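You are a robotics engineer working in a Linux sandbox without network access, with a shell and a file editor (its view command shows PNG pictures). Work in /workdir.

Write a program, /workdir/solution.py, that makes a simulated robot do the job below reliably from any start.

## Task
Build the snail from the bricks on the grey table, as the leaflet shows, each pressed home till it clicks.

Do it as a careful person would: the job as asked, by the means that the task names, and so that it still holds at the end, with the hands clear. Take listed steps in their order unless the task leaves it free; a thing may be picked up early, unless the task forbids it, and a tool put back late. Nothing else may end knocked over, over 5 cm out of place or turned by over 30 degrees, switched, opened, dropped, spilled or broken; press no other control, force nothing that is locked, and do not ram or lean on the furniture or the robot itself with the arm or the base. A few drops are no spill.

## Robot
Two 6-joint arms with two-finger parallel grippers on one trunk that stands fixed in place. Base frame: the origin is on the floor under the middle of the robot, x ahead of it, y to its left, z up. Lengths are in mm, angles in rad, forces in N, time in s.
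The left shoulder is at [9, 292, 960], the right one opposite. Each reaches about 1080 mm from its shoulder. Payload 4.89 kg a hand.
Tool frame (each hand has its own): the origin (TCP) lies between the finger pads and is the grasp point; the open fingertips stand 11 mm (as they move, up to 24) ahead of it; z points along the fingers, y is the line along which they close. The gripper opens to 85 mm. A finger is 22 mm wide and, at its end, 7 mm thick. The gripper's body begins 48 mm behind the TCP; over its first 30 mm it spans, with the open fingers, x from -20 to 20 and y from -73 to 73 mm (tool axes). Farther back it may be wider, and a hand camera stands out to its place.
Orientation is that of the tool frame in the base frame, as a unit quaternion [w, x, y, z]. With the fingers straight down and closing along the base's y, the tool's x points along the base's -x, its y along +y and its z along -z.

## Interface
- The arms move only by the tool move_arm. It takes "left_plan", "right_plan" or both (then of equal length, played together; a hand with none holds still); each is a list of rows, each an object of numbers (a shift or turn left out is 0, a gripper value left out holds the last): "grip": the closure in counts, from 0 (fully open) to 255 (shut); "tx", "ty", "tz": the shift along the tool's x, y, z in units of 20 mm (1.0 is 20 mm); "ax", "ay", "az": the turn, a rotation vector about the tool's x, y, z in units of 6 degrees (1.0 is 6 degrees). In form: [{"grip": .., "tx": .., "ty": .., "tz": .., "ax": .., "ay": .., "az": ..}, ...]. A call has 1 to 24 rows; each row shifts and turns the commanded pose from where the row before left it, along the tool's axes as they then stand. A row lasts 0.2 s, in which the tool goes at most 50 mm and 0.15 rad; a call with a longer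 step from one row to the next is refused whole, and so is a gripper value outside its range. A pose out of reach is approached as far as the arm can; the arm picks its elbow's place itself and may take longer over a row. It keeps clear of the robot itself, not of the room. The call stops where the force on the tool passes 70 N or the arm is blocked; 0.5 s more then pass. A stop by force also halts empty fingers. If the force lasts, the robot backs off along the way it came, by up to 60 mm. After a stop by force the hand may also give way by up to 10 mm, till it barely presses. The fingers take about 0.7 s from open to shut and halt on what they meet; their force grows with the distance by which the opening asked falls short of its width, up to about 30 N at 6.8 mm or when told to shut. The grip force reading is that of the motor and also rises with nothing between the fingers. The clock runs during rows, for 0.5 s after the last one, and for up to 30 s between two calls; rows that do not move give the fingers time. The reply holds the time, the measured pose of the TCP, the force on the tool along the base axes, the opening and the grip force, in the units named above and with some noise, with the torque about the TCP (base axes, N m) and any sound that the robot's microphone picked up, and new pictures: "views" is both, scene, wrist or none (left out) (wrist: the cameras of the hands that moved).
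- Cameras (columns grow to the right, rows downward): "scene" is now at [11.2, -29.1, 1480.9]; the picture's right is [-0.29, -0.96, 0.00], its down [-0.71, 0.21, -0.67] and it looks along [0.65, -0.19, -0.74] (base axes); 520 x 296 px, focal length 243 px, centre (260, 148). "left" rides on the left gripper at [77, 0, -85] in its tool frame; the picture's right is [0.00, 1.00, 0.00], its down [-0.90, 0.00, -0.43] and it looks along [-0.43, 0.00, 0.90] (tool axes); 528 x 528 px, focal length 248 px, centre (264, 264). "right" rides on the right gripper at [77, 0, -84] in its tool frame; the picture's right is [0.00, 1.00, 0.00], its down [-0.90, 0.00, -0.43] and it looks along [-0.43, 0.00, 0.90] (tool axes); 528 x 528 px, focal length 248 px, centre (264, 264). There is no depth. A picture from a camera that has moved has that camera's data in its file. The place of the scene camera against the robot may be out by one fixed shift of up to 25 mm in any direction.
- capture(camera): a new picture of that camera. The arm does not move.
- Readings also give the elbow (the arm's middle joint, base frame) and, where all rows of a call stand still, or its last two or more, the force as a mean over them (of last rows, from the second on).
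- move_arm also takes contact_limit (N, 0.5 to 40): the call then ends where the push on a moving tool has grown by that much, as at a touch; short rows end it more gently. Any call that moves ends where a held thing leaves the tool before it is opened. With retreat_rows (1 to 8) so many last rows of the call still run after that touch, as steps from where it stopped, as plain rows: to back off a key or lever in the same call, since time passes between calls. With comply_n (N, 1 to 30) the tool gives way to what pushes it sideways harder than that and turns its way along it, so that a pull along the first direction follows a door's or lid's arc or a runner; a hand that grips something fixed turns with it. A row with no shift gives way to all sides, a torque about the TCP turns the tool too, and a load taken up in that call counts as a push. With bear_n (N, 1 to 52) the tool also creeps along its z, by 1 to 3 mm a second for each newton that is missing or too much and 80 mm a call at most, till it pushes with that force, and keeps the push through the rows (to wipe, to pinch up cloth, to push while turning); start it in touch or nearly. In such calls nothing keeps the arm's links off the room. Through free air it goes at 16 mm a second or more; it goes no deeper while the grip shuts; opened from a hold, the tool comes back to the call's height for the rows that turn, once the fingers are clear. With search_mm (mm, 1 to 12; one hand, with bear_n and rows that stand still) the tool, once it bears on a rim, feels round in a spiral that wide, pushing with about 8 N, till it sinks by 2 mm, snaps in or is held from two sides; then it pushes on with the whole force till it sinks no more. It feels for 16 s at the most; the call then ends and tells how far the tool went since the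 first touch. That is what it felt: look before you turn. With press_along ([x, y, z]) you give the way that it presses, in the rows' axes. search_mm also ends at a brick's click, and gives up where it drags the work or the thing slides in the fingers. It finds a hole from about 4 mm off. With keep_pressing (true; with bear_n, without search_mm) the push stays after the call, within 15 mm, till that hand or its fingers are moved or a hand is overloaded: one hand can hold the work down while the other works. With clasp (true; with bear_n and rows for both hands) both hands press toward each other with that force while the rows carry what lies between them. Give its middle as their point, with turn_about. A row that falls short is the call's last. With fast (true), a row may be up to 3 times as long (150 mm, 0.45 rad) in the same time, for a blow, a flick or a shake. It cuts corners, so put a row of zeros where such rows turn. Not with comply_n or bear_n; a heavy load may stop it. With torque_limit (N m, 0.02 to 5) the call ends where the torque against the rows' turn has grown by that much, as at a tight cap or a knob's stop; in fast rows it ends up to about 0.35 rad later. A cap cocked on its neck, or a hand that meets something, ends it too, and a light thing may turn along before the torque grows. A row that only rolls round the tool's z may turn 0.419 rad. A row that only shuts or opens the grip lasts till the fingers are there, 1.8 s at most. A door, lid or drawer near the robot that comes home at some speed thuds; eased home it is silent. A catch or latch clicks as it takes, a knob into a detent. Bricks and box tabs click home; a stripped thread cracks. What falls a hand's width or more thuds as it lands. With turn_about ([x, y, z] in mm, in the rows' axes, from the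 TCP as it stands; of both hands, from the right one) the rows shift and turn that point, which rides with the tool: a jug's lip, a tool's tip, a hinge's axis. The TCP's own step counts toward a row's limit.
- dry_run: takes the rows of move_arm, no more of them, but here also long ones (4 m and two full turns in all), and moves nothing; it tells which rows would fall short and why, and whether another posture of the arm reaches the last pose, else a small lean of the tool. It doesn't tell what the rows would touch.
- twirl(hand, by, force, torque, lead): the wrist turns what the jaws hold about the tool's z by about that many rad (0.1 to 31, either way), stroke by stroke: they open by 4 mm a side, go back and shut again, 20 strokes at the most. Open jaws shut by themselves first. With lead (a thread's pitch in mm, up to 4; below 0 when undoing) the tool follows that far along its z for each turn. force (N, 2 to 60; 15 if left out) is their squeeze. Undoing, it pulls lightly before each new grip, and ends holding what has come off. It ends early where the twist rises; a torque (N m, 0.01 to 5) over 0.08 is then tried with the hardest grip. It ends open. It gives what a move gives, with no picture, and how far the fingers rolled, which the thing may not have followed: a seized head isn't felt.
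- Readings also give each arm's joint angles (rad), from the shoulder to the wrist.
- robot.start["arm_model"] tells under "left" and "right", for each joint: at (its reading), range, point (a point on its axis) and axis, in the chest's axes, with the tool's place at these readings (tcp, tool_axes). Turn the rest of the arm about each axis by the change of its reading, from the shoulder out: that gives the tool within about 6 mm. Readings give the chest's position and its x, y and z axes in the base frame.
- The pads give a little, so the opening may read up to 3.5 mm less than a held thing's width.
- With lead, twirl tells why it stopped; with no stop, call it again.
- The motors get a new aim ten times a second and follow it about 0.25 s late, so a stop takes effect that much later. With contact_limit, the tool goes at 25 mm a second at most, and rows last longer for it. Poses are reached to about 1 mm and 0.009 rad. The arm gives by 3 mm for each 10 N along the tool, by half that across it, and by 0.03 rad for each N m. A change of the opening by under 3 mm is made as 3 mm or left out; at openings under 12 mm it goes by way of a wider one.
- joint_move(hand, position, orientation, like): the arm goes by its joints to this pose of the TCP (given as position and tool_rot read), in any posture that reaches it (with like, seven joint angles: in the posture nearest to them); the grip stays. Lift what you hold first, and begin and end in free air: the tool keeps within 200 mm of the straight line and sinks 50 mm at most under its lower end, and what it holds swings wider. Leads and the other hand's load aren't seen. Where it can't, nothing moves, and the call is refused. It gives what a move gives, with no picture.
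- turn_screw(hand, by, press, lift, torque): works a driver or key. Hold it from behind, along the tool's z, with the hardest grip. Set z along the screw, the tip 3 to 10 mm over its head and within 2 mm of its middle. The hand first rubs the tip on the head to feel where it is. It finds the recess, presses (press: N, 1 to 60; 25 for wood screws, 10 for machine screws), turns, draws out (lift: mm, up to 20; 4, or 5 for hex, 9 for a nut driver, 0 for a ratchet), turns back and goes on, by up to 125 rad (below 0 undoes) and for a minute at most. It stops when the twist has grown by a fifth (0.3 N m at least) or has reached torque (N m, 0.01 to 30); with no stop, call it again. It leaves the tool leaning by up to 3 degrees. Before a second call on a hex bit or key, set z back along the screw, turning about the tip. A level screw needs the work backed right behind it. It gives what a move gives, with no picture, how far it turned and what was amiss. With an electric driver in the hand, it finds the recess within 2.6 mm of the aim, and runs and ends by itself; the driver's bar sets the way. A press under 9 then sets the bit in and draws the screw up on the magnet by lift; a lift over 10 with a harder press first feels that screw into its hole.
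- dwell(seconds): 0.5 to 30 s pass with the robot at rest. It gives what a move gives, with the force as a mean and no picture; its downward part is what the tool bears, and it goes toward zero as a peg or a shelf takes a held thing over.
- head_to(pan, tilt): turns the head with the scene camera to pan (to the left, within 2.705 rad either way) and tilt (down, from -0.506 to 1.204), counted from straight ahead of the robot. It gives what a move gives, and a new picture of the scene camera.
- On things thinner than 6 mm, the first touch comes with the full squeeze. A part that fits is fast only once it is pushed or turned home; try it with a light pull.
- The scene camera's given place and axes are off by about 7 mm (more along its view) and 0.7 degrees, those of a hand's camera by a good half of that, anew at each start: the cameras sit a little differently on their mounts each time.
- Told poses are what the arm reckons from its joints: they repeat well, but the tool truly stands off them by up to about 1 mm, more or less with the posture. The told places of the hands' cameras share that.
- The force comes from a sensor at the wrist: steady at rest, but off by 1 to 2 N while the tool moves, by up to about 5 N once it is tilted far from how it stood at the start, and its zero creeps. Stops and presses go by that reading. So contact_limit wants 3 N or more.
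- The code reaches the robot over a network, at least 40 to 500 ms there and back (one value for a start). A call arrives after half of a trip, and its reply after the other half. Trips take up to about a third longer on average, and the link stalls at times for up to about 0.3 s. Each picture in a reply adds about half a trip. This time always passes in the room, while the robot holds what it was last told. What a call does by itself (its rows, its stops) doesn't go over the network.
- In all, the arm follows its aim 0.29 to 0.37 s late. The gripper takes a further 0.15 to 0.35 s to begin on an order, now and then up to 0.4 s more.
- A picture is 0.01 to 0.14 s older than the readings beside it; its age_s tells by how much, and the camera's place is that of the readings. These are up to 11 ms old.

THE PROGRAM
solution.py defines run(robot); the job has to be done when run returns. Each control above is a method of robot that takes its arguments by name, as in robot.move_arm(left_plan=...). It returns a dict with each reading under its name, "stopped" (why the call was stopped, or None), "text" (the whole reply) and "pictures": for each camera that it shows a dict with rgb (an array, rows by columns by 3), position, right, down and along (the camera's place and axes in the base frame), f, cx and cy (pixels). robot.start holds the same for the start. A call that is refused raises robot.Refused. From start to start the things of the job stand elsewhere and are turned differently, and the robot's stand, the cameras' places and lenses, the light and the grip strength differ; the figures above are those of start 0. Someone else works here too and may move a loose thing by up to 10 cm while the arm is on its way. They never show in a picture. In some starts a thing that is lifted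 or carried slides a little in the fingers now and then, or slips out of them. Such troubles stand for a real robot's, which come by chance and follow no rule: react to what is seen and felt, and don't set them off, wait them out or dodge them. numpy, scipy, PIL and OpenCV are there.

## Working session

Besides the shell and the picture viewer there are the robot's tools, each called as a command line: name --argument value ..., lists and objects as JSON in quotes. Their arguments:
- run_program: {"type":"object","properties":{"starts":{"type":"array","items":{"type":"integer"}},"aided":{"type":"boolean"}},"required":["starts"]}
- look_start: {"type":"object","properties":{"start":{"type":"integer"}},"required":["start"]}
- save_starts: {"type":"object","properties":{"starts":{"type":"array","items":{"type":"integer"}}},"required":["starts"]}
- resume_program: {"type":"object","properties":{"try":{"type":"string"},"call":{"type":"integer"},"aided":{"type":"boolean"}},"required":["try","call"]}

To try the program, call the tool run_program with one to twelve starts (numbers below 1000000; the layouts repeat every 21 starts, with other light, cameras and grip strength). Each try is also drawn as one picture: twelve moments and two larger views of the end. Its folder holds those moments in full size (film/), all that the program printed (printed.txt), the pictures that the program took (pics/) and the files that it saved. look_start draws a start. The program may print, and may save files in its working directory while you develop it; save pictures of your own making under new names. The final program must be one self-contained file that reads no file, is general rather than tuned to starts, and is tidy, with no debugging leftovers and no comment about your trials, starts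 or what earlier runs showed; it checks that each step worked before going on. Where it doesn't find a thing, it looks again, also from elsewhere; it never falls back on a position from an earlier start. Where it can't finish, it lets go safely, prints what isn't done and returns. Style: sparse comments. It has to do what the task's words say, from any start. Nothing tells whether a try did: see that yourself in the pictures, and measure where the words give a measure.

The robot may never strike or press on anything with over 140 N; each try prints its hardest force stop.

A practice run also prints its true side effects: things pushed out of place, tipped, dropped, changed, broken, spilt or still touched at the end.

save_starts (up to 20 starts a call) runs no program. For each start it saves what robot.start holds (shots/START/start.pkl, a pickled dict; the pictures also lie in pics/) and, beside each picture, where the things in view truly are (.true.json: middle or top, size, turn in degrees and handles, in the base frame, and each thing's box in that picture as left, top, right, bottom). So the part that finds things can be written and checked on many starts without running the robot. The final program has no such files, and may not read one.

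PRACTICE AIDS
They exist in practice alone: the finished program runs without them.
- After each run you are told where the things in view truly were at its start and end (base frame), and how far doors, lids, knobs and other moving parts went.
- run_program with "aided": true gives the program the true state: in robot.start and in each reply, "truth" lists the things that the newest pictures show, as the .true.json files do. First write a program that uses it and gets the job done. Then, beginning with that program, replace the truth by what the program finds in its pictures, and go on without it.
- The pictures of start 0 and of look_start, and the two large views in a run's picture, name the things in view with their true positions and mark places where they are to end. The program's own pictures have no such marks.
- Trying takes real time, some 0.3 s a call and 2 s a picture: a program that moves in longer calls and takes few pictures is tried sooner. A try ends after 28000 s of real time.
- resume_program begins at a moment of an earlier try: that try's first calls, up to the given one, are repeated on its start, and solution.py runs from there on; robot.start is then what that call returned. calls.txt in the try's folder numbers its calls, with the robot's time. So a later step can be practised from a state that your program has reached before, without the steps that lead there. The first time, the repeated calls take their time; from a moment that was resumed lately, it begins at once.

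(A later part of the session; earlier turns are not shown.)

```bash
cd /workdir; cat dev/e4.py; cat dev/truth.py; cat dev/mont.py; cat dev/t1.py
```

```text
import pickle
np.set_printoptions(precision=2,suppress=True,linewidth=160)
def run(robot):
    L = Arm(robot, 'left'); L.go(frame([330, 130, 1250], L.pose[:3, :3]))
    a = Arm(robot, 'right'); st = dict(mount=np.eye(4), k=0); TT = {}
    def upd(r):
        for t in r.get('truth', []): TT[t['name']] = t
    upd(robot.start)
    def tp(n): t = TT[n]; return flat(*t['centre'][:2], 740, np.radians(t['yaw']))
    def view():
        upd(a.reply); st['k'] += 1; pickle.dump(a.reply, open(f"v{st['k']:02d}.pkl", 'wb'))
        return View(a.reply['pictures']['right'], st['mount'], a.pose, a.gap)
    def say(tag):
        ex = {k: v for k, v in a.reply.items() if not k.startswith(('left', 'right', 'chest', 'head')) and k not in ('text', 'pictures', 'truth', 'stopped', 'time_s', 'stops so far')}
        print(tag, a.pose[:3, 3], 'F', a.force, 'gap', a.gap, str(ex)[:200] if ex and not a.reply['stopped'] else '', str(a.reply['stopped'])[:60] if a.reply['stopped'] else '')
    P = SHAPES['plate']; PN = 'green base plate'
    c = tp(PN)[:3, 3]; y0 = wrap(yaw_of(tp(PN)), np.pi)
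    a.go(tool_pose(c + [-20, -40, 100], y0), look=True); view()
    c = tp(PN)[:3, 3]; obs = []
    for d, yaw in (([-20, -40, 100], y0), ([-50, -10, 100], y0), ([-30, -30, 100], y0 + 1.4), ([20, -60, 130], y0 - 0.5)):
        a.go(tool_pose(c + d, yaw), look=True); v = view()
        f = Fit(v, P, tp(PN), np.array([5, 5, 5, .02, .02, .1]), reaches=(6, 3, 1.5, 1)); obs.append((v, f)); print(len(f.ids), f.due, f.T[:3, 3])
    def res(x):
        o = []
        for v, f in obs:
            v.remount(nudge(x[:6])); o.append(v.project(apply(flat(x[6], x[7], 740, x[8]), P.studs[f.ids])) - f.pixels)
        return np.r_[np.concatenate(o).ravel() * 0.5, x[:3] / 4, x[3:6] / 0.005]
    s = least_squares(res, np.r_[np.zeros(6), c[:2], yaw_of(tp(PN))]); st['mount'] = nudge(s.x[:6]); print('mount', s.x * [1, 1, 1, 1e3, 1e3, 1e3, 1, 1, 57.3], np.std(s.fun) * 2)
    plate = flat(s.x[6], s.x[7], 740, y0 + wrap(s.x[8] - y0, np.pi))
    built = []
    for name, sh, col, lay, offs in (('yellow two-by-four brick', '2x4', -16, 0, [(0, 0), (1, 0), (2, 0), (3, 0), (0, 1), (0, 2), (0, 3), (0, 0)]), ('blue two-by-four brick', '2x4', -16, 1, [(0, 0)]), ('red two-by-two brick', '2x2', -32, 2, [(1.2, 1.0)]), ('yellow two-by-two brick', '2x2', 0, 2, [(-1.5, 0)])):
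        S = SHAPES[sh]; T = tp(name); yaw = y0 + wrap(yaw_of(T) - y0, S.symmetry)
        a.go(raised(frame(a.aim[:3, 3] * [1, 1, 0], a.aim[:3, :3]), 850)); a.go(tool_pose(T[:3, 3] + UP * 110, yaw), gap=46); a.go(tool_pose(T[:3, 3] + UP * 60, yaw), look=True); v = view()
        T = tp(name); T = flat(*T[:3, 3], yaw + wrap(yaw_of(T) - yaw, S.symmetry))
        f = Fit(v, S, T, np.array([5, 5, .3, 1e-4, 1e-4, .1])); T = f.T; print(name, f.stud_share, f.edge_share, T[:3, 3], tp(name)[:3, 3])
        a.go(tool_pose([*T[:2, 3], 740 + 23.3 + 7], yaw_of(T))); a.grip(0); say('grip')
        hold = inv(a.pose) @ T
        a.go(raised(a.aim, 80))
        goal = plate @ frame([col, 0, THICK + lay * HIGH])
        a.go(raised(goal @ inv(hold), 40)); a.go(raised(goal @ inv(hold), 12), look=True); v = view()
        f = Fit(v, S, a.pose @ hold, np.array([3, 1, 3, .005, .1, .01])); h2 = inv(a.pose) @ f.T; print(' hold', f.stud_share, f.edge_share, (inv(hold) @ h2)[:3, 3], rotvec((inv(hold) @ h2)[:3, :3]) * 57.3); hold = h2
        g = Fit(v, P, plate, np.array([5, 5, .5, .003, .003, .1]), blockers=[(S, f.T)] + [(s_, plate @ T_) for s_, T_ in built]); print(' plate', len(g.ids), g.due, g.edge_share, g.T[:3, 3] - plate[:3, 3]); plate = flat(*g.T[:3, 3], yaw_of(g.T))
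        goal = plate @ frame([col, 0, THICK + lay * HIGH])
        def rel():
            D = inv(goal) @ a.pose @ hold; return np.r_[D[:3, 3], rotvec(D[:3, :3]) * 57.3]
        for o in offs:
            G = goal @ frame([*o, 0]) @ inv(hold)
            a.go(raised(G, 7)); r0 = rel()
            a.go(raised(G, -1), step=1, contact_limit=4); print('  off', o, r0[:2], '->', rel(), a.force, bool(a.reply['stopped']))
            if o is not offs[-1]: a.go(raised(a.aim, 6))
        for k in range(18):
            a.follow([raised(a.aim, -1)] * 3); say('   '); print('      ', rel())
            if a.force[2] > 42: break
        a.follow([a.aim], look=True); view()
        a.go(raised(a.pose, 0)); a.grip(44); say('open'); a.go(raised(a.aim, 25), look=True); v = view()
        built.append((S, frame([col, 0, THICK + lay * HIGH])))
        g = Fit(v, P, plate, np.array([5, 5, .5, .003, .003, .1]), blockers=[(s_, plate @ T_) for s_, T_ in built])
        f = Fit(v, S, g.T @ built[-1][1], np.array([3, 3, 3, .1, .1, .1])); D = inv(g.T @ built[-1][1]) @ f.T
        print(' after: plate moved', g.T[:3, 3] - plate[:3, 3], 'brick', D[:3, 3], rotvec(D[:3, :3]) * 57.3, f.stud_share, TT[name]['centre']); plate = flat(*g.T[:2, 3], 740, yaw_of(g.T))
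import json, pickle, numpy as np
def things(s):
    T={}
    for c in ['scene','left','right']:
        d=json.load(open(f'/workdir/shots/{s}/pics/000_{c}.true.json'))
        for t in d['things']:
            T[t['name']+str(t['centre'])]=t
    return list(T.values())
def start(s): return pickle.load(open(f'/workdir/shots/{s}/start.pkl','rb'))
def short(n): return n.replace('two-by-two','22').replace('two-by-three','23').replace('two-by-four','24').replace(' brick','').replace('yellow ','Y').replace('blue ','B').replace('red ','R').replace('pink ','P').replace(' sloped','s').replace('white round','W').replace('green base plate','PL').replace('snail leaflet','LF')
import sys, pickle, cv2, numpy as np
def load(f):
    if f.endswith('.pkl'):
        r=pickle.load(open(f,'rb')); p=r['pictures']; return p['right' if 'right' in p else 'left']['rgb'][:,:,::-1].copy()
    return cv2.imread(f)
def mont(ims,out,cols=3,scale=1,names=None):
    ims=[cv2.resize(i,None,fx=scale,fy=scale,interpolation=cv2.INTER_CUBIC) if scale!=1 else i.copy() for i in ims]
    H=max(i.shape[0] for i in ims);W=max(i.shape[1] for i in ims)
    M=np.zeros((H*((len(ims)+cols-1)//cols),W*cols,3),np.uint8)
    for k,i in enumerate(ims):
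        if names: cv2.putText(i,names[k],(3,14),0,0.45,(0,255,255),1)
        M[k//cols*H:k//cols*H+i.shape[0],k%cols*W:k%cols*W+i.shape[1]]=i
    cv2.imwrite(out,M)
if __name__=='__main__':
    out=sys.argv[1];cols=int(sys.argv[2]);sc=float(sys.argv[3]);fs=sys.argv[4:]
    mont([load(f) for f in fs],out,cols,sc,[f.split('/')[-1][:30] for f in fs])
import sys,time; sys.path.insert(0,'/workdir/dev')
exec(open('/workdir/src/a_core.py').read()+open('/workdir/src/b_vision.py').read())
import pickle
from mont import mont
np.set_printoptions(precision=3,suppress=True,linewidth=160)
R='runs/004_start0/'
def tool_of(r,h='right'):
    q=r[h+'_tool_rot']; return frame(r[h+'_position'],Rotation.from_quat([*q[1:],q[0]]).as_matrix())
def load(n,mount=np.eye(4)):
    r=pickle.load(open(R+n+'.pkl','rb'))
    return View(r['pictures']['right'],mount,tool_of(r),r['right_finger_gap']),r
def tpose(r,name):
    t=[t for t in r['truth'] if t['name']==name][0]
    return flat(*t['centre'][:2],740,np.radians(t['yaw']))
def draw(v,fits,c=None,half=80,k=4):
    im=v.rgb[:,:,::-1].astype(np.uint8).copy(); im[v.free==0,2]+=40
    im=cv2.resize(im,None,fx=k,fy=k,interpolation=cv2.INTER_CUBIC)
    P=lambda p:tuple(((np.array(p)+0.5)*k-0.5).round().astype(int).tolist())
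    for shape,f in fits:
        pts,nr,px,st,e,s=f.dbg
        for p,q,s_ in zip(v.project(apply(f.T,pts)),px,st):
            cv2.circle(im,P(p),1,(255,255,0),-1)
            if s_: cv2.circle(im,P(q),1,(0,0,255),-1)
        for p in f.pixels: cv2.circle(im,P(p),2,(0,255,255),-1)
    if c is None: return im
    a=np.clip(np.array(P(c))-half*k,0,528*k-2*half*k); return im[a[1]:a[1]+2*half*k,a[0]:a[0]+2*half*k]
if __name__=='__main__':
    S=np.array([5,5,.001,1e-5,1e-5,.1])
    mount=nudge([-3.3,-2.4,2.8,0,0,0]); obs=[]
    for n in ['pl2','pl3','pl4','pl5']:
        v,r=load(n,mount); T=tpose(r,'green base plate')
        f=Fit(v,SHAPES['plate'],T,np.array([5,5,5,.02,.02,.1]),reaches=(5,3,1.5,1)); obs.append((v,f))
        print(n,len(f.ids),f.due,f.edge_share.round(2),f.T[:3,3])
    def res(x,parts=False):
        T=obs[0][1].T; T=flat(x[6],x[7],740,x[8]); o=[]
        for v,f in obs:
            v.remount(nudge(x[:6])); o.append((v.project(apply(T,SHAPES['plate'].studs[f.ids]))-f.pixels))
        return o if parts else np.r_[np.concatenate(o).ravel()*0.1,x[:3]/4,x[3:6]/0.005]
    s=least_squares(res,np.r_[np.zeros(6),808,-264,np.radians(-58)])
    print(s.x,np.degrees(s.x[8]),[o.mean(0) for o in res(s.x,1)],np.std(s.fun))
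    mount=nudge(s.x[:6]); ims=[]
    for n,name,sh in [('b_white_round_brick','white round brick','round'),('b_white_round_brick','yellow two-by-two sloped brick','slope'),('b_yellow_two-by-two_sloped_brick','yellow two-by-two sloped brick','slope'),('b_blue_two-by-two_sloped_brick','blue two-by-two sloped brick','slope'),('b_yellow_two-by-four_brick','yellow two-by-four brick','2x4'),('pre','yellow two-by-four brick','2x4'),('held0','yellow two-by-four brick','2x4'),('pl3','green base plate','plate')]:
        v,r=load(n,mount)
        T=min((flat(*t['centre'][:2],740,np.radians(t['yaw'])) for t in r['truth'] if t['name']==name),key=lambda T:norm(T[:2,3]-v.tool[:2,3]))
        t0=time.time(); f=Fit(v,SHAPES[sh],T,S); dt=time.time()-t0
        g=Fit(v,SHAPES[sh],T,np.array([5,5,5,.1,.1,.1]))
        print(n,sh,len(f.ids),f.due,f.edge_share.round(2),f.T[:3,3]-T[:3,3],np.degrees(yaw_of(f.T)).round(2),'| free',g.T[:3,3]-T[:3,3],rotvec(T[:3,:3].T@g.T[:3,:3]),round(dt,3))
        ims.append(draw(v,[(SHAPES[sh],f)],v.project(apply(T,[0,0,10])),50 if sh in('round','slope') else 100,8 if sh in('round','slope') else 4))
    mont(ims,'pics/m1.png',4,0.6)
```

```bash
cd /workdir; cat runs/006_start4/printed.txt | cut -c1-170 | head -220; ls runs/006_start4 runs/006_start4/pics
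```

```text
58 58 [ 821.68 -323.48  736.24]
56 56 [ 821.94 -323.65  735.91]
58 58 [ 820.58 -326.35  735.75]
60 60 [ 823.07 -323.4   736.36]
mount [  -1.05    3.44   -2.54   -1.18   -0.66    0.5   822.89 -325.88  141.83] 0.15634386326426847
yellow two-by-four brick 1.0 1.0 [ 701.76 -366.77  739.55] [ 703. -366.  740.]
grip [ 701.5 -366.9  769.6] F [-0.02  0.02 -0.15] gap 31.5  
 hold 1.0 1.0 [-0.65 -0.81 -0.14] [ 0.1  -0.42 -0.04]
 plate 23 23 0.6746987951807228 [ 0.37  0.26 -0.02]
  off (0, 0) [-0.43 -0.02] -> [-0.25 -0.25  3.74 -0.06 -0.03 -0.27] [-0.2 -0.1  0.8] True
  off (1, 0) [ 0.99 -0.69] -> [ 1.37 -0.52  3.44 -0.05 -0.03  0.23] [-0.1  0.   0.2] True
  off (2, 0) [1.72 0.64] -> [ 1.8   0.71  3.64 -0.05 -0.03  0.23] [-0.2  0.   0.6] True
  off (3, 0) [3.07 0.06] -> [ 3.07  0.06  3.84 -0.06 -0.03 -0.27] [-0.3  0.2  1.3] True
  off (0, 1) [0.45 0.65] -> [-0.29  0.55  3.64  0.27  0.08  0.23] [ 0.  -0.5  0.9] True
  off (0, 2) [-0.31  2.55] -> [ 0.07  2.72  3.84 -0.17 -0.07 -0.27] [-0.2 -0.8  1.2] True
  off (0, 3) [-0.3   2.54] -> [-0.01  2.65  3.84 -0.16 -0.07  0.24] [-0.2  0.   1.5] True
  off (0, 0) [-0.07  0.21] -> [ 0.04  0.55  4.14  0.34  0.22 -0.28] [ 0.2 -0.3  0.8] True
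    [ 812.3 -315.6  780.6] F [-0.19 -0.17  2.08] gap 31.5  
       [ 0.    0.57  4.04  0.23  0.19 -0.27]
    [ 812.3 -315.6  780.5] F [-0.86 -0.06  4.32] gap 31.5  
       [ 0.06  0.59  3.94  0.27  0.08 -0.38]
    [ 812.3 -315.5  780.5] F [-1.57 -0.08  6.3 ] gap 31.5  
       [ 0.05  0.69  3.94  0.3  -0.03 -0.38]
    [ 812.3 -315.5  780.4] F [-2.26 -0.04  8.12] gap 31.5  
       [ 0.13  0.65  3.84  0.23 -0.18 -0.49]
    [ 812.4 -315.5  780.3] F [-2.7  -0.2   9.95] gap 31.5  
       [ 0.21  0.71  3.74  0.23 -0.18 -0.38]
    [ 812.3 -315.6  780.2] F [ 0.5   1.31 11.75] gap 31.5  
       [ 0.15  0.68  3.64  0.45 -0.1  -0.28]
    [ 812.5 -315.6  780.2] F [-2.92 -0.02 13.81] gap 31.5  
       [ 0.16  0.69  3.64  0.23  0.19 -0.38]
    [ 812.5 -315.5  780.2] F [-1.37 -0.78 15.49] gap 31.5  
       [ 0.17  0.92  3.64  0.52  0.04 -0.28]
    [ 812.5 -315.5  780. ] F [-1.79 -0.78 17.24] gap 31.5  
       [ 0.19  0.87  3.44  0.41  0.01 -0.38]
    [ 812.6 -315.5  780. ] F [-2.44 -0.84 19.18] gap 31.5  
       [ 0.27  0.93  3.44  0.41  0.01 -0.38]
    [ 812.6 -315.5  780. ] F [-2.92 -0.82 20.91] gap 31.5  
       [ 0.27  0.93  3.44  0.41  0.01 -0.28]
    [ 812.6 -315.5  780. ] F [-2.95 -0.83 21.32] gap 31.5  
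       [ 0.27  0.93  3.44  0.41  0.01 -0.28]
    [ 812.8 -315.8  779.1] F [-3.05  0.   22.54] gap 31.5  
       [ 0.63  0.76  2.54  0.3  -0.03 -0.38]
    [ 812.8 -315.6  778.4] F [-3.78 -0.82 23.68] gap 31.5  
       [ 0.57  0.94  1.84  0.34 -0.14 -0.38]
    [ 812.9 -315.7  778. ] F [-4.26 -0.76 24.82] gap 31.5  
       [ 0.71  0.92  1.44  0.34 -0.14 -0.38]
    [ 812.8 -315.8  777.6] F [-4.25 -0.72 24.87] gap 31.5  
       [ 0.69  0.78  1.04  0.34 -0.14 -0.38]
    [ 812.9 -315.8  777.4] F [-4.93 -0.72 27.02] gap 31.5  
       [ 0.77  0.84  0.84  0.34 -0.14 -0.38]
    [ 812.9 -315.8  777.4] F [-5.66 -0.79 29.16] gap 31.5  
       [ 0.82  0.86  0.84  0.38 -0.25 -0.38]
open [ 812.5 -315.7  777. ] F [0.23 0.   0.94] gap 43.7  
 after: plate moved [ 0.19 -0.15 -0.06] brick [-0.96  0.38  3.84] [ 0.4  -0.44 -0.23] 1.0 [811.0, -314.0, 762.0]
blue two-by-four brick 1.0 0.9625 [ 833.83 -511.95  739.48] [ 834. -512.  740.]
grip [ 833.8 -512.4  770. ] F [ 0.26 -0.02  0.32] gap 31.5  
 hold 1.0 1.0 [ 0.79 -1.39 -0.21] [ 0.03 -0.24 -0.3 ]
 plate 21 21 0.6666666666666666 [-0.04  0.06 -0.1 ]
  off (0, 0) [-0.21 -0.64] -> [-0.29 -0.71  6.86  0.01  0.13 -0.13] [-0.1 -0.4  1. ] True
    [ 810.1 -314.7  803. ] F [-0.64 -0.26  2.3 ] gap 31.5  
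       [-0.29 -0.61  6.76  0.05  0.03 -0.13]
    [ 810.1 -314.7  803. ] F [-1.03 -0.38  4.52] gap 31.5  
       [-0.29 -0.61  6.76  0.05  0.03 -0.13]
    [ 810.1 -314.7  803. ] F [-1.64 -0.38  6.53] gap 31.5  
       [-0.29 -0.61  6.76  0.05  0.03 -0.13]
    [ 810.1 -314.7  802.9] F [-2.22 -0.49  8.37] gap 31.5  
       [-0.29 -0.61  6.66  0.05  0.03 -0.13]
    [ 810.2 -314.7  802.9] F [-2.76 -0.5  10.26] gap 31.5  
       [-0.21 -0.55  6.66  0.05  0.03 -0.13]
    [ 810.2 -314.7  802.8] F [-3.4  -0.54 12.21] gap 31.5  
       [-0.21 -0.55  6.56  0.05  0.03 -0.13]
    [ 810.2 -314.6  802.6] F [-3.96 -0.64 14.02] gap 31.5  
       [-0.27 -0.47  6.36  0.05  0.03 -0.13]
    [ 810.2 -314.6  802.5] F [-4.52 -0.61 15.96] gap 31.5  
       [-0.27 -0.47  6.26  0.05  0.03 -0.13]
    [ 810.3 -314.6  802.4] F [-5.05 -0.67 17.91] gap 31.5  
       [-0.2  -0.41  6.16  0.05  0.03 -0.13]
    [ 810.4 -314.4  801.4] F [-4.89 -0.39 18.38] gap 31.5  
       [-0.24 -0.19  5.16  0.05  0.03 -0.13]
    [ 810.5 -314.4  801.4] F [-4.62 -0.15 18.33] gap 31.5  
       [-0.12 -0.05  5.16  0.2  -0.04 -0.14]
    [ 810.5 -314.6  799.9] F [-5.06 -0.45 17.92] gap 31.5 {'heard': 'click'} 
       [-0.04 -0.28  3.66  0.05  0.03 -0.13]
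    [ 810.6 -314.6  799.9] F [-5.75 -0.22 20.12] gap 31.5  
       [ 0.12 -0.26  3.66 -0.02 -0.12 -0.13]
    [ 810.6 -314.5  799.6] F [-6.3  -0.17 21.58] gap 31.5  
       [ 0.06 -0.18  3.36 -0.02 -0.12 -0.13]
    [ 810.7 -314.5  798.9] F [-6.31 -0.43 22.89] gap 31.5  
       [ 0.11 -0.06  2.66  0.09 -0.08 -0.24]
    [ 811.  -314.8  798.3] F [-6.31 -0.46 22.87] gap 31.5  
       [ 0.53 -0.11  2.06  0.09 -0.08 -0.24]
    [ 811.  -314.8  798. ] F [-3.69 -0.7  23.19] gap 31.5  
       [ 0.59 -0.09  1.76  0.13 -0.19 -0.24]
    [ 810.9 -314.7  797.5] F [-3.95 -0.6  24.75] gap 31.5  
       [ 0.51 -0.06  1.26  0.16 -0.3  -0.24]
open [ 810.8 -314.7  797.5] F [ 0.09 -0.02  0.55] gap 44.7  
 after: plate moved [ 0.45 -0.31 -0.31] brick [-0.46 -0.02  3.48] [ 0.69 -0.61  0.09] 1.0 [811.0, -315.0, 781.0]
red two-by-two brick 1.0 1.0 [ 814.97 -448.11  739.6 ] [ 816. -447.  740.]
grip [ 815.5 -448.   770.4] F [-0.15  0.18  0.14] gap 31.5  
 hold 1.0 1.0 [ 0.28 -0.41 -0.56] [ 0.05  0.46 -0.14]
 plate 24 24 0.7159090909090909 [ 0.07  0.22 -0.05]
  off (1.2, 1.0) [1.23 1.39] -> [ 0.99  1.3   7.3  -0.05 -0.29  0.02] [-0.2  0.   1.2] True
    [ 800.6 -304.6  823.4] F [-0.28  0.07  2.75] gap 31.5  
       [ 0.93  1.28  7.3  -0.09 -0.18  0.02]
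    [ 800.7 -304.5  823.4] F [-0.51  0.    4.93] gap 31.5  
       [ 0.95  1.42  7.3  -0.09 -0.18  0.02]
    [ 800.7 -304.5  823.4] F [-0.79 -0.05  6.88] gap 31.5  
       [ 0.95  1.42  7.3  -0.09 -0.18  0.02]
    [ 800.8 -304.5  823.4] F [-1.1  -0.05  8.93] gap 31.5  
       [ 1.03  1.48  7.3  -0.09 -0.18  0.02]
    [ 800.9 -304.5  823.4] F [-1.47 -0.08 11.01] gap 31.5  
       [ 1.1   1.54  7.3  -0.09 -0.18  0.02]
    [ 800.9 -304.4  823.4] F [-2.   -0.16 13.07] gap 31.5  
       [ 1.04  1.62  7.3  -0.09 -0.18  0.02]
    [ 800.9 -304.4  823.4] F [-2.76 -0.12 15.01] gap 31.5  
       [ 1.04  1.62  7.3  -0.09 -0.18  0.02]
    [ 800.9 -304.4  823.3] F [-3.46 -0.11 16.98] gap 31.5  
       [ 1.12  1.58  7.2  -0.16 -0.33 -0.09]
    [ 800.9 -304.6  823.3] F [-3.84  1.16 18.69] gap 31.5  
       [ 1.2   1.55  7.19  0.06 -0.25  0.02]
    [ 801.2 -304.3  820.5] F [-3.84  0.58 17.96] gap 31.5  
       [ 1.33  1.93  4.4  -0.01 -0.4   0.02]
    [ 801.2 -304.3  820.4] F [-3.32  1.79 16.62] gap 31.5  
       [ 1.33  1.93  4.3  -0.01 -0.4   0.02]
    [ 801.2 -304.3  820.4] F [-3.94  1.8  18.66] gap 31.5  
       [ 1.33  1.93  4.3  -0.01 -0.4   0.02]
    [ 801.3 -304.3  820.4] F [-4.54  1.82 20.45] gap 31.5  
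       [ 1.39  2.05  4.29  0.09 -0.36  0.02]
    [ 801.4 -304.1  820.1] F [-4.71  2.42 21.88] gap 31.5  
       [ 1.43  2.23  4.    0.02 -0.51  0.02]
    [ 801.7 -304.2  818.8] F [-4.9   1.66 21.81] gap 31.5  
       [ 1.73  2.34  2.7   0.02 -0.51  0.02]
    [ 801.5 -304.4  818.5] F [-3.2   1.19 22.75] gap 31.5  
       [ 1.73  2.14  2.39  0.17 -0.58  0.02]
    [ 801.6 -304.5  817.6] F [-4.28  1.3  22.76] gap 31.5  
       [ 1.83  2.04  1.5   0.02 -0.51  0.02]
    [ 801.5 -304.7  817.3] F [-3.14  1.01 23.59] gap 31.5  
       [ 1.92  1.9   1.19  0.17 -0.58  0.02]
open [ 801.5 -304.7  817.3] F [ 0.13 -0.3   0.42] gap 44.7  
 after: plate moved [-0.01 -0.21 -0.18] brick [1.01 1.68 3.91] [-0.11 -0.65  0.18] 1.0 [801.0, -305.0, 801.0]
yellow two-by-two brick 1.0 0.9516129032258065 [ 747.41 -433.78  739.52] [ 748. -433.  740.]
grip [ 747.8 -434.6  770.5] F [ 0.02  0.02 -0.13] gap 31.5  
 hold 1.0 0.7142857142857143 [ 0.67 -1.85 -0.86] [-0.08 -0.42  0.05]
 plate 20 20 0.975609756097561 [-0.08  0.29 -0.04]
  off (-1.5, 0) [-1.11 -0.24] -> [-0.87 -0.06  3.8  -0.34  0.13  0.43] [0.1 0.  0.4] True
    [ 823.8 -324.3  820.4] F [-0.36 -0.1   2.43] gap 31.5  
       [-0.81 -0.04  3.8  -0.3   0.02  0.43]
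    [ 823.8 -324.3  820.4] F [-0.93 -0.19  4.68] gap 31.5  
       [-0.81 -0.04  3.8  -0.3   0.02  0.43]
    [ 823.9 -324.2  820.3] F [-1.48 -0.17  6.51] gap 31.5  
       [-0.76  0.18  3.7  -0.16 -0.05  0.43]
    [ 824.  -324.2  820.2] F [-1.66  0.04  8.15] gap 31.5  
       [-0.66  0.19  3.6  -0.26 -0.08  0.32]
    [ 823.9 -324.2  820.1] F [ 0.29 -0.25  9.72] gap 31.5  
       [-0.59  0.11  3.5  -0.3  -0.34  0.43]
    [ 824.2 -324.5  819.8] F [ 0.84 -0.65 11.04] gap 31.5  
       [-0.13  0.14  3.2  -0.15 -0.41  0.43]
    [ 824.5 -324.7  819.4] F [ 0.77 -0.62 11.27] gap 31.5 {'heard': 'click'} 
       [ 0.23  0.17  2.8  -0.15 -0.41  0.43]
    [ 824.5 -324.6  819.4] F [-0.49 -0.36 13.6 ] gap 31.5  
       [ 0.16  0.24  2.8  -0.15 -0.41  0.43]
    [ 824.5 -324.7  819.4] F [-0.96 -0.53 15.5 ] gap 31.5  
       [ 0.23  0.17  2.8  -0.15 -0.41  0.43]
    [ 824.5 -324.7  819.4] F [-1.54 -0.6  17.5 ] gap 31.5  
       [ 0.23  0.17  2.8  -0.15 -0.41  0.43]
    [ 824.5 -324.7  819.3] F [-2.06 -0.67 19.36] gap 31.5  
       [ 0.23  0.17  2.7  -0.15 -0.41  0.43]
    [ 824.3 -324.6  814.4] F [-0.36 -0.63 13.6 ] gap 31.5 {'heard': 'click'} 
       [-0.14  0.14 -2.2  -0.12 -0.15  0.32]
    [ 824.2 -324.6  814.3] F [ 0.15 -0.55 13.83] gap 31.5  
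       [-0.19  0.02 -2.3  -0.23 -0.19  0.43]
    [ 824.2 -324.6  814.3] F [-0.34 -0.57 15.92] gap 31.5  
       [-0.19  0.02 -2.3  -0.23 -0.19  0.43]
    [ 824.2 -324.6  814.2] F [-0.85 -0.59 17.74] gap 31.5  
       [-0.19  0.02 -2.4  -0.23 -0.19  0.43]
    [ 824.2 -324.6  814.1] F [-1.46 -0.65 19.78] gap 31.5  
       [-0.19  0.02 -2.5  -0.23 -0.19  0.43]
    [ 824.2 -324.6  814.1] F [-2.01 -0.66 21.54] gap 31.5  
       [-0.19  0.02 -2.5  -0.23 -0.19  0.43]
    [ 824.3 -324.8  813.8] F [-2.43 -0.71 23.01] gap 31.5  
       [ 0.07 -0.06 -2.8  -0.19 -0.3   0.43]
open [ 824.  -324.8  813.7] F [0.   0.   0.28] gap 44.7  
 after: plate moved [-1.02  0.52 -0.04] brick [ 1.08  0.11 -1.14] [ 0.21 -1.01  0.2 ] 1.0 [824.0, -325.0, 796.0]
runs/006_start4:
calls.txt
film
film.png
pics
printed.txt
solution.py
v01.pkl
v02.pkl
v03.pkl
v04.pkl
v05.pkl
v06.pkl
v07.pkl
v08.pkl
v09.pkl
v10.pkl
v11.pkl
v12.pkl
v13.pkl
v14.pkl
v15.pkl
v16.pkl
v17.pkl
v18.pkl
v19.pkl
v20.pkl
v21.pkl

runs/006_start4/pics:
000_left.json
000_left.png
000_right.json
000_right.png
000_scene.json
000_scene.png
002_right.json
002_right.png
003_right.json
003_right.png
005_right.json
005_right.png
006_right.json
006_right.png
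007_right.json
007_right.png
011_right.json
011_right.png
018_right.json
018_right.png
068_right.json
068_right.png
072_right.json
072_right.png
076_right.json
076_right.png
082_right.json
082_right.png
107_right.json
107_right.png
111_right.json
111_right.png
114_right.json
114_right.png
120_right.json
120_right.png
144_right.json
144_right.png
148_right.json
148_right.png
151_right.json
151_right.png
157_right.json
157_right.png
181_right.json
181_right.png
184_right.json
184_right.png
```

View /workdir/runs/006_start4/film.png

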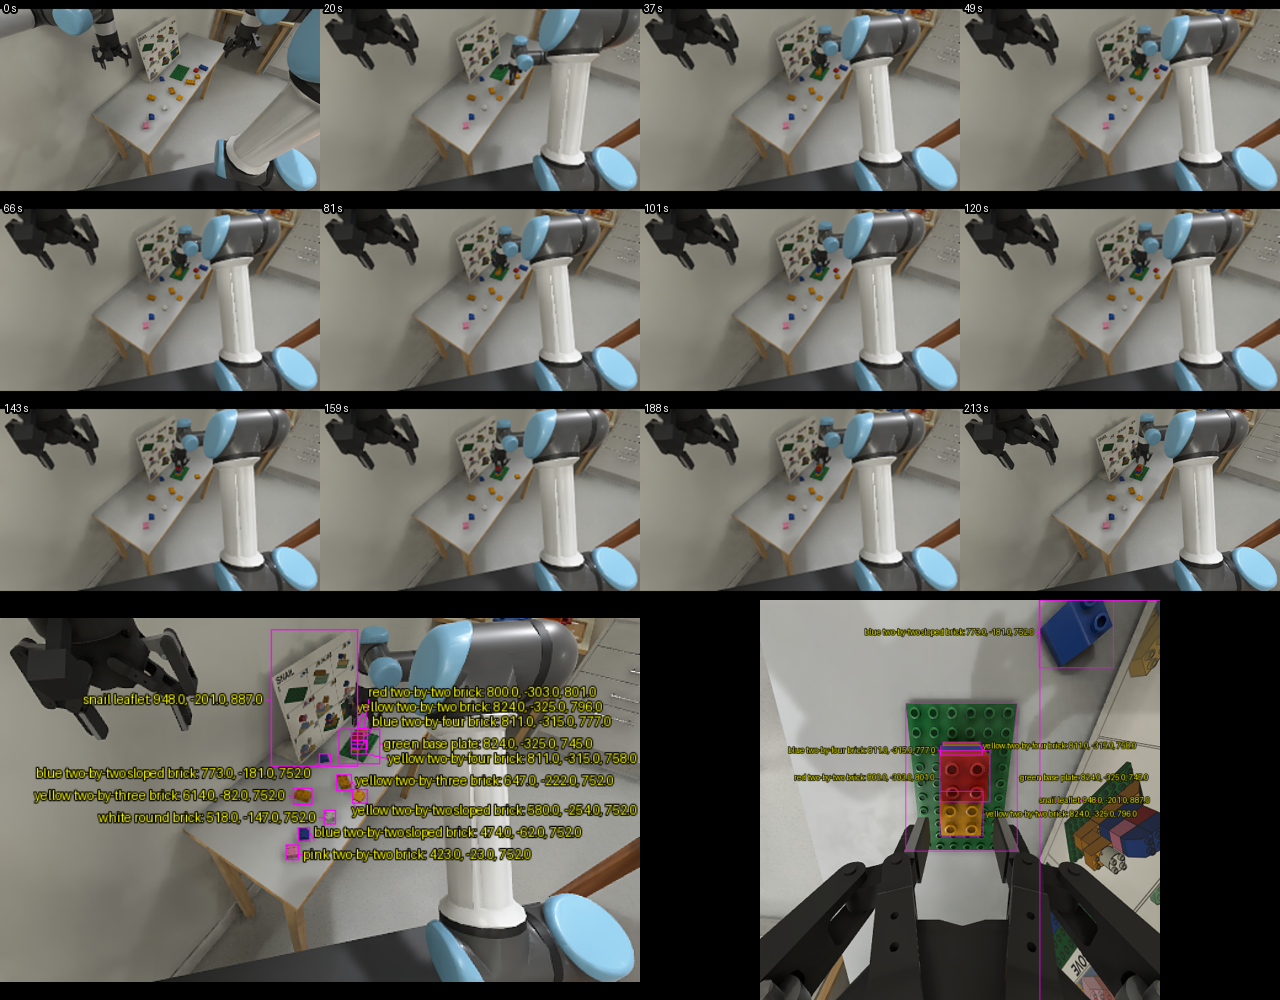

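```bash
cd /workdir; cat dev/e3.py; cat runs/005_start2/printed.txt | cut -c1-200 | head -120
```

```text
def brief(r, h):
    extra = {k: v for k, v in r.items() if not k.startswith(('left', 'right', 'chest', 'head')) and k not in ('text', 'pictures', 'truth')}
    print('   ', r.get(h + '_position'), r.get(h + '_tool_rot'), 'F', r.get(h + '_wrist_force'), 'gap', r.get(h + '_finger_gap'), r[h + '_joint angles'], r['time_s'], str(r['stopped'])[:30])

def run(robot):
    b = Bot(robot); h = 'right'
    p, R = b.pose('left')
    b.go('left', [330, 130, 1250], R)
    b.go(h, [700, -330, 850], down(-0.8))
    for i in range(3): brief(b.call(h, [dict(tx=0)]), h)
    for key, v in (('tx', 0.01), ('ty', 0.01), ('az', 0.02), ('tz', 0.01)):
        print(key)
        for i in range(7): brief(b.call(h, [{key: v}, dict(tx=0)]), h)
    print('down')
    for i in range(8): brief(b.call(h, [dict(tz=0.1), dict(tx=0)]), h)
    for g in (0, 110, 155, 255):
        b.go(h, [690, -370, 780], down(-0.8), grip=g)
        brief(b.call(h, [dict(tz=0.05)] * 24, contact_limit=4), h)
        brief(b.call(h, [dict(tz=0)] * 2), h)
        brief(b.call(h, [dict(tz=0.025), dict(tz=0), dict(tz=0)]), h)
        brief(b.call(h, [dict(tz=0.025), dict(tz=0), dict(tz=0)]), h)
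        brief(b.call(h, [dict(tz=-0.5)]), h)
    b.go(h, [600, -300, 1000], down(-0.8))
    for k, (yaw, g) in enumerate([(0, 0), (0, 110), (np.pi / 2, 110), (np.pi / 2, 0)]):
        b.go(h, [520, -130, 1150], down(yaw), grip=g)
        r = robot.head_to(pan=-0.2, tilt=0.4); b.last = r
        pickle.dump(r, open(f'head{k}.pkl', 'wb'))
go left [ 330  130 1250] err [-0.3 -0.2  0. ] [-0.002 -0.002  0.   ] stop None t 2.4 q [0.478, -0.241, 0.0, 1.503, 1.265, 1.571, 0.478]
go right [ 700 -330  850] err [-0.1 -0.1  0.6] [0.     0.     0.0033] stop None t 4.6 q [-0.07, 0.536, 0.0, 1.672, 2.208, 1.571, 0.726]
    [699.9, -330.1, 850.4] [0.002, 0.387, 0.922, 0.001] F [0.2, -0.1, 0.0] gap 85.1 [-0.07, 0.536, 0.0, 1.674, 2.211, 1.569, 0.726] 5.6 None
    [699.9, -330.1, 850.4] [0.002, 0.387, 0.922, 0.001] F [0.2, -0.2, 0.0] gap 85.1 [-0.07, 0.536, 0.0, 1.674, 2.211, 1.569, 0.726] 6.7 None
    [699.9, -330.1, 850.4] [0.002, 0.387, 0.922, 0.001] F [0.2, 0.0, -0.2] gap 85.1 [-0.07, 0.536, 0.0, 1.674, 2.211, 1.569, 0.726] 7.7 None
tx
    [699.9, -330.1, 850.4] [0.002, 0.387, 0.922, 0.001] F [0.0, 0.0, 0.0] gap 85.1 [-0.07, 0.536, 0.0, 1.674, 2.211, 1.569, 0.726] 8.9 None
    [699.9, -330.1, 850.4] [0.002, 0.387, 0.922, 0.001] F [0.2, -0.2, 0.1] gap 85.1 [-0.07, 0.536, 0.0, 1.674, 2.211, 1.569, 0.726] 10.1 None
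    [699.9, -330.1, 850.4] [0.002, 0.387, 0.922, 0.001] F [0.1, 0.0, -0.2] gap 85.1 [-0.07, 0.536, 0.0, 1.674, 2.211, 1.569, 0.726] 11.3 None
    [698.9, -329.8, 850.3] [0.002, 0.387, 0.922, 0.001] F [0.2, 0.1, -0.1] gap 85.1 [-0.07, 0.532, 0.0, 1.677, 2.213, 1.569, 0.726] 12.6 None
    [698.9, -329.8, 850.3] [0.002, 0.387, 0.922, 0.001] F [0.2, 0.0, 0.1] gap 85.1 [-0.07, 0.534, 0.0, 1.677, 2.213, 1.569, 0.726] 13.8 None
    [698.9, -329.8, 850.3] [0.002, 0.387, 0.922, 0.001] F [0.3, 0.3, -0.2] gap 85.1 [-0.07, 0.534, 0.0, 1.677, 2.213, 1.569, 0.726] 15.0 None
    [698.9, -329.8, 850.3] [0.002, 0.387, 0.922, 0.001] F [0.4, 0.4, -0.1] gap 85.1 [-0.07, 0.534, 0.0, 1.677, 2.213, 1.569, 0.726] 16.2 None
ty
    [699.7, -328.7, 850.4] [0.001, 0.387, 0.922, 0.0] F [0.2, 0.1, 0.1] gap 85.1 [-0.068, 0.534, 0.0, 1.676, 2.211, 1.569, 0.728] 17.4 None
    [699.7, -328.7, 850.4] [0.002, 0.387, 0.922, 0.001] F [0.2, 0.2, -0.3] gap 85.1 [-0.068, 0.534, 0.0, 1.676, 2.211, 1.569, 0.728] 18.7 None
    [699.7, -328.7, 850.4] [0.002, 0.387, 0.922, 0.001] F [0.2, 0.1, -0.2] gap 85.1 [-0.068, 0.534, 0.0, 1.676, 2.211, 1.569, 0.728] 19.9 None
    [699.7, -328.7, 850.4] [0.002, 0.387, 0.922, 0.001] F [0.1, 0.2, -0.2] gap 85.1 [-0.068, 0.534, 0.0, 1.676, 2.211, 1.569, 0.728] 21.1 None
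    [699.7, -328.7, 850.4] [0.002, 0.387, 0.922, 0.001] F [0.0, -0.1, -0.2] gap 85.1 [-0.068, 0.534, 0.0, 1.676, 2.211, 1.569, 0.728] 22.3 None
    [699.7, -328.7, 850.4] [0.002, 0.387, 0.922, 0.001] F [0.1, 0.0, -0.2] gap 85.1 [-0.068, 0.534, 0.0, 1.676, 2.211, 1.569, 0.728] 23.5 None
    [699.7, -327.7, 850.5] [0.002, 0.387, 0.922, 0.001] F [0.1, 0.1, -0.1] gap 85.1 [-0.066, 0.536, 0.0, 1.674, 2.211, 1.569, 0.73] 24.8 None
az
    [699.7, -327.8, 850.4] [0.001, 0.391, 0.92, 0.001] F [0.0, -0.1, 0.0] gap 85.1 [-0.066, 0.536, 0.0, 1.674, 2.211, 1.569, 0.738] 26.0 None
    [699.7, -327.8, 850.4] [0.001, 0.391, 0.92, 0.001] F [0.1, 0.1, -0.4] gap 85.1 [-0.066, 0.536, 0.0, 1.674, 2.211, 1.569, 0.738] 27.2 None
    [699.7, -327.8, 850.5] [0.001, 0.391, 0.92, 0.001] F [0.2, 0.3, -0.4] gap 85.1 [-0.066, 0.536, 0.0, 1.674, 2.211, 1.569, 0.738] 28.5 None
    [699.7, -327.8, 850.5] [0.001, 0.391, 0.92, 0.001] F [0.0, 0.1, -0.4] gap 85.1 [-0.066, 0.536, 0.0, 1.674, 2.211, 1.569, 0.738] 29.8 None
    [699.7, -327.8, 850.4] [0.002, 0.395, 0.919, 0.001] F [0.1, 0.2, -0.3] gap 85.1 [-0.066, 0.536, 0.0, 1.674, 2.211, 1.569, 0.747] 31.0 None
    [699.7, -327.8, 850.4] [0.002, 0.395, 0.919, 0.001] F [0.1, 0.0, -0.2] gap 85.1 [-0.066, 0.536, 0.0, 1.674, 2.211, 1.569, 0.747] 32.2 None
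    [699.7, -327.8, 850.4] [0.002, 0.395, 0.919, 0.001] F [0.2, -0.1, -0.3] gap 85.1 [-0.066, 0.536, 0.0, 1.674, 2.211, 1.569, 0.747] 33.4 None
tz
    [699.7, -327.8, 850.4] [0.002, 0.395, 0.919, 0.001] F [0.3, 0.0, -0.3] gap 85.1 [-0.066, 0.536, 0.0, 1.674, 2.211, 1.569, 0.747] 34.6 None
    [699.7, -327.8, 850.4] [0.002, 0.395, 0.919, 0.001] F [0.1, 0.0, -0.4] gap 85.1 [-0.066, 0.536, 0.0, 1.674, 2.211, 1.569, 0.747] 35.8 None
    [699.4, -327.9, 849.3] [0.002, 0.395, 0.919, 0.001] F [0.1, 0.0, -0.2] gap 85.1 [-0.066, 0.536, 0.0, 1.674, 2.213, 1.569, 0.747] 37.0 None
    [699.4, -327.9, 849.4] [0.002, 0.395, 0.919, 0.001] F [0.0, 0.1, 0.0] gap 85.1 [-0.066, 0.536, 0.0, 1.674, 2.213, 1.569, 0.747] 38.3 None
    [699.4, -327.9, 849.4] [0.002, 0.395, 0.919, 0.001] F [0.0, 0.0, -0.2] gap 85.1 [-0.066, 0.536, 0.0, 1.674, 2.213, 1.569, 0.747] 39.5 None
    [699.4, -327.9, 849.4] [0.002, 0.395, 0.919, 0.001] F [0.1, -0.1, -0.2] gap 85.1 [-0.066, 0.536, 0.0, 1.674, 2.213, 1.569, 0.747] 40.7 None
    [699.4, -327.9, 849.3] [0.002, 0.395, 0.919, 0.001] F [0.1, -0.1, -0.3] gap 85.1 [-0.066, 0.536, 0.0, 1.674, 2.213, 1.569, 0.747] 41.9 None
down
    [699.7, -328.0, 846.8] [0.002, 0.395, 0.919, 0.001] F [-0.2, 0.1, -0.2] gap 85.1 [-0.066, 0.541, 0.0, 1.677, 2.22, 1.569, 0.747] 43.1 None
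    [699.7, -327.7, 844.7] [0.002, 0.395, 0.919, 0.001] F [0.3, 0.0, 0.0] gap 85.1 [-0.066, 0.543, 0.0, 1.677, 2.224, 1.569, 0.747] 44.4 None
    [699.6, -327.9, 842.5] [0.002, 0.395, 0.919, 0.001] F [0.1, 0.0, 0.2] gap 85.1 [-0.066, 0.546, 0.0, 1.679, 2.229, 1.569, 0.747] 45.6 None
    [699.6, -327.8, 840.6] [0.002, 0.395, 0.919, 0.001] F [0.2, 0.3, 0.1] gap 85.1 [-0.066, 0.55, 0.0, 1.681, 2.232, 1.569, 0.747] 46.8 None
    [699.8, -327.8, 838.4] [0.002, 0.395, 0.919, 0.001] F [0.4, 0.5, 0.2] gap 85.1 [-0.066, 0.552, 0.0, 1.682, 2.238, 1.569, 0.747] 48.0 None
    [699.6, -327.9, 836.4] [0.002, 0.395, 0.919, 0.001] F [0.4, 0.8, 0.0] gap 85.1 [-0.066, 0.555, 0.0, 1.684, 2.241, 1.569, 0.747] 49.2 None
    [699.9, -327.7, 834.4] [0.002, 0.395, 0.919, 0.001] F [0.3, 0.0, 0.1] gap 85.1 [-0.066, 0.559, 0.0, 1.686, 2.246, 1.569, 0.747] 50.5 None
    [699.6, -328.0, 832.5] [0.001, 0.395, 0.919, 0.001] F [0.1, 0.2, 0.3] gap 85.1 [-0.066, 0.56, 0.0, 1.688, 2.25, 1.569, 0.747] 51.7 None
go right [ 690 -370  780] err [-0.1 -0.2  0.2] [ 0.0011 -0.0026 -0.0056] stop None t 52.9 q [-0.136, 0.62, 0.0, 1.763, 2.384, 1.569, 0.668]
    [690.4, -370.0, 760.9] [0.002, 0.391, 0.921, 0.003] F [0.1, 0.2, 1.1] gap 85.1 [-0.136, 0.653, 0.0, 1.77, 2.429, 1.567, 0.667] 58.3 stopped in row 24 (right hand)
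    [690.4, -369.9, 761.1] [0.002, 0.391, 0.921, 0.001] F [0.2, 0.0, 1.2] gap 85.1 [-0.134, 0.653, 0.0, 1.768, 2.426, 1.571, 0.668] 59.5 None
    [690.6, -370.3, 761.3] [-0.001, 0.391, 0.92, 0.0] F [0.0, 0.5, 3.3] gap 85.1 [-0.134, 0.654, 0.0, 1.763, 2.416, 1.571, 0.667] 60.9 None
    [690.6, -370.3, 761.2] [0.0, 0.391, 0.92, 0.001] F [0.0, -0.1, 2.7] gap 85.1 [-0.136, 0.654, 0.0, 1.765, 2.419, 1.567, 0.665] 62.4 None
    [690.3, -370.8, 769.4] [-0.001, 0.391, 0.92, 0.0] F [0.4, 0.2, -0.2] gap 85.1 [-0.134, 0.641, 0.0, 1.761, 2.4, 1.571, 0.667] 63.4 None
go right [ 690 -370  780] err [-0.1  0.8  0.2] [ 0.0008  0.0018 -0.0037] stop None t 65.1 q [-0.133, 0.62, 0.0, 1.759, 2.377, 1.571, 0.668]
    [690.0, -369.3, 771.8] [-0.001, 0.391, 0.92, 0.0] F [0.3, -0.1, 0.9] gap 48.5 [-0.134, 0.635, 0.0, 1.761, 2.396, 1.571, 0.668] 68.1 stopped in row 12 (right hand)
    [689.9, -369.2, 771.9] [-0.001, 0.391, 0.92, 0.0] F [0.2, -0.1, 0.5] gap 48.5 [-0.133, 0.635, 0.0, 1.761, 2.395, 1.571, 0.668] 69.3 None
    [690.0, -369.2, 771.9] [-0.001, 0.391, 0.92, 0.0] F [0.4, -0.1, 0.6] gap 48.5 [-0.133, 0.635, 0.0, 1.761, 2.395, 1.571, 0.668] 70.8 None
    [689.9, -369.3, 771.8] [-0.001, 0.39, 0.921, 0.0] F [-0.3, -0.3, 2.8] gap 48.5 [-0.134, 0.635, 0.0, 1.763, 2.396, 1.569, 0.668] 72.2 None
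    [689.8, -369.3, 780.8] [0.0, 0.391, 0.921, -0.001] F [0.1, 0.0, -0.4] gap 48.5 [-0.133, 0.62, 0.0, 1.759, 2.377, 1.571, 0.668] 73.2 None
go right [ 690 -370  780] err [ 0.1 -0.3 -0.1] [-0.0018  0.0008  0.0052] stop None t 74.9 q [-0.134, 0.621, 0.0, 1.758, 2.377, 1.571, 0.658]
    [690.2, -370.3, 773.8] [0.0, 0.387, 0.922, 0.0] F [0.6, -0.1, 0.6] gap 33.3 [-0.134, 0.632, 0.0, 1.761, 2.391, 1.571, 0.658] 77.5 stopped in row 10 (right hand)
    [690.2, -370.2, 773.9] [0.0, 0.387, 0.922, -0.001] F [0.7, 0.0, 0.1] gap 33.3 [-0.134, 0.632, 0.0, 1.759, 2.391, 1.571, 0.66] 78.8 None
    [690.2, -370.2, 773.8] [0.0, 0.386, 0.923, 0.0] F [0.2, 0.0, 2.4] gap 33.3 [-0.134, 0.632, 0.0, 1.761, 2.393, 1.571, 0.658] 80.2 None
    [690.2, -370.2, 773.8] [0.0, 0.387, 0.922, 0.0] F [0.2, 0.1, 2.4] gap 33.3 [-0.134, 0.632, 0.0, 1.761, 2.393, 1.571, 0.658] 81.6 None
    [690.1, -370.2, 782.3] [0.0, 0.387, 0.922, -0.001] F [0.2, 0.0, -0.3] gap 33.3 [-0.134, 0.616, 0.0, 1.758, 2.374, 1.571, 0.658] 82.6 None
go right [ 690 -370  780] err [ 0.  -0.3  0.5] [-0.0018  0.0008 -0.0037] stop None t 84.3 q [-0.134, 0.62, 0.0, 1.758, 2.377, 1.571, 0.667]
    [690.1, -370.4, 764.0] [0.0, 0.391, 0.92, -0.001] F [0.4, 0.2, 0.4] gap 0.0 [-0.134, 0.649, 0.0, 1.763, 2.412, 1.571, 0.667] 89.0 stopped in row 20 (right hand)
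    [690.2, -370.4, 764.0] [0.0, 0.391, 0.92, -0.001] F [0.5, 0.0, 0.2] gap 0.0 [-0.134, 0.649, 0.0, 1.763, 2.41, 1.571, 0.667] 90.2 None
    [690.2, -370.4, 764.0] [0.0, 0.391, 0.92, -0.001] F [0.3, 0.1, 0.2] gap 0.0 [-0.134, 0.649, 0.0, 1.763, 2.41, 1.571, 0.667] 91.6 None
    [690.2, -370.4, 764.0] [0.0, 0.391, 0.92, -0.001] F [-0.3, 0.1, 2.7] gap 0.0 [-0.134, 0.649, 0.0, 1.763, 2.412, 1.571, 0.667] 93.0 None
    [690.0, -370.2, 772.8] [0.0, 0.391, 0.92, -0.001] F [0.5, 0.2, -0.5] gap 0.0 [-0.134, 0.634, 0.0, 1.761, 2.393, 1.571, 0.667] 94.1 None
go right [ 600 -300 1000] err [-1.  -1.1  0. ] [-0.0008 -0.0018 -0.0011] stop None t 96.1 q [-0.028, 0.161, 0.0, 1.768, 1.93, 1.573, 0.775]
go right [ 520 -130 1150] err [-0.4 -0.9  1.1] [0.004 0.    0.006] stop None t 98.3 q [0.311, 0.08, 0.0, 1.466, 1.548, 1.567, 0.305]
go right [ 520 -130 1150] err [ 0.6 -0.4 -0.3] [-0.004  0.     0.004] stop None t 101.5 q [0.314, 0.084, 0.0, 1.466, 1.548, 1.573, 0.311]
go right [ 520 -130 1150] err [ 0.   0.6 -0.1] [-0.     -0.0028 -0.0057] stop None t 105.9 q [0.316, 0.082, 0.0, 1.468, 1.552, 1.571, -1.25]
go right [ 520 -130 1150] err [-0.3 -0.4 -0.2] [0.0014 0.0071 0.0028] stop None t 108.8 q [0.311, 0.084, 0.0, 1.464, 1.543, 1.567, -1.262]
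```

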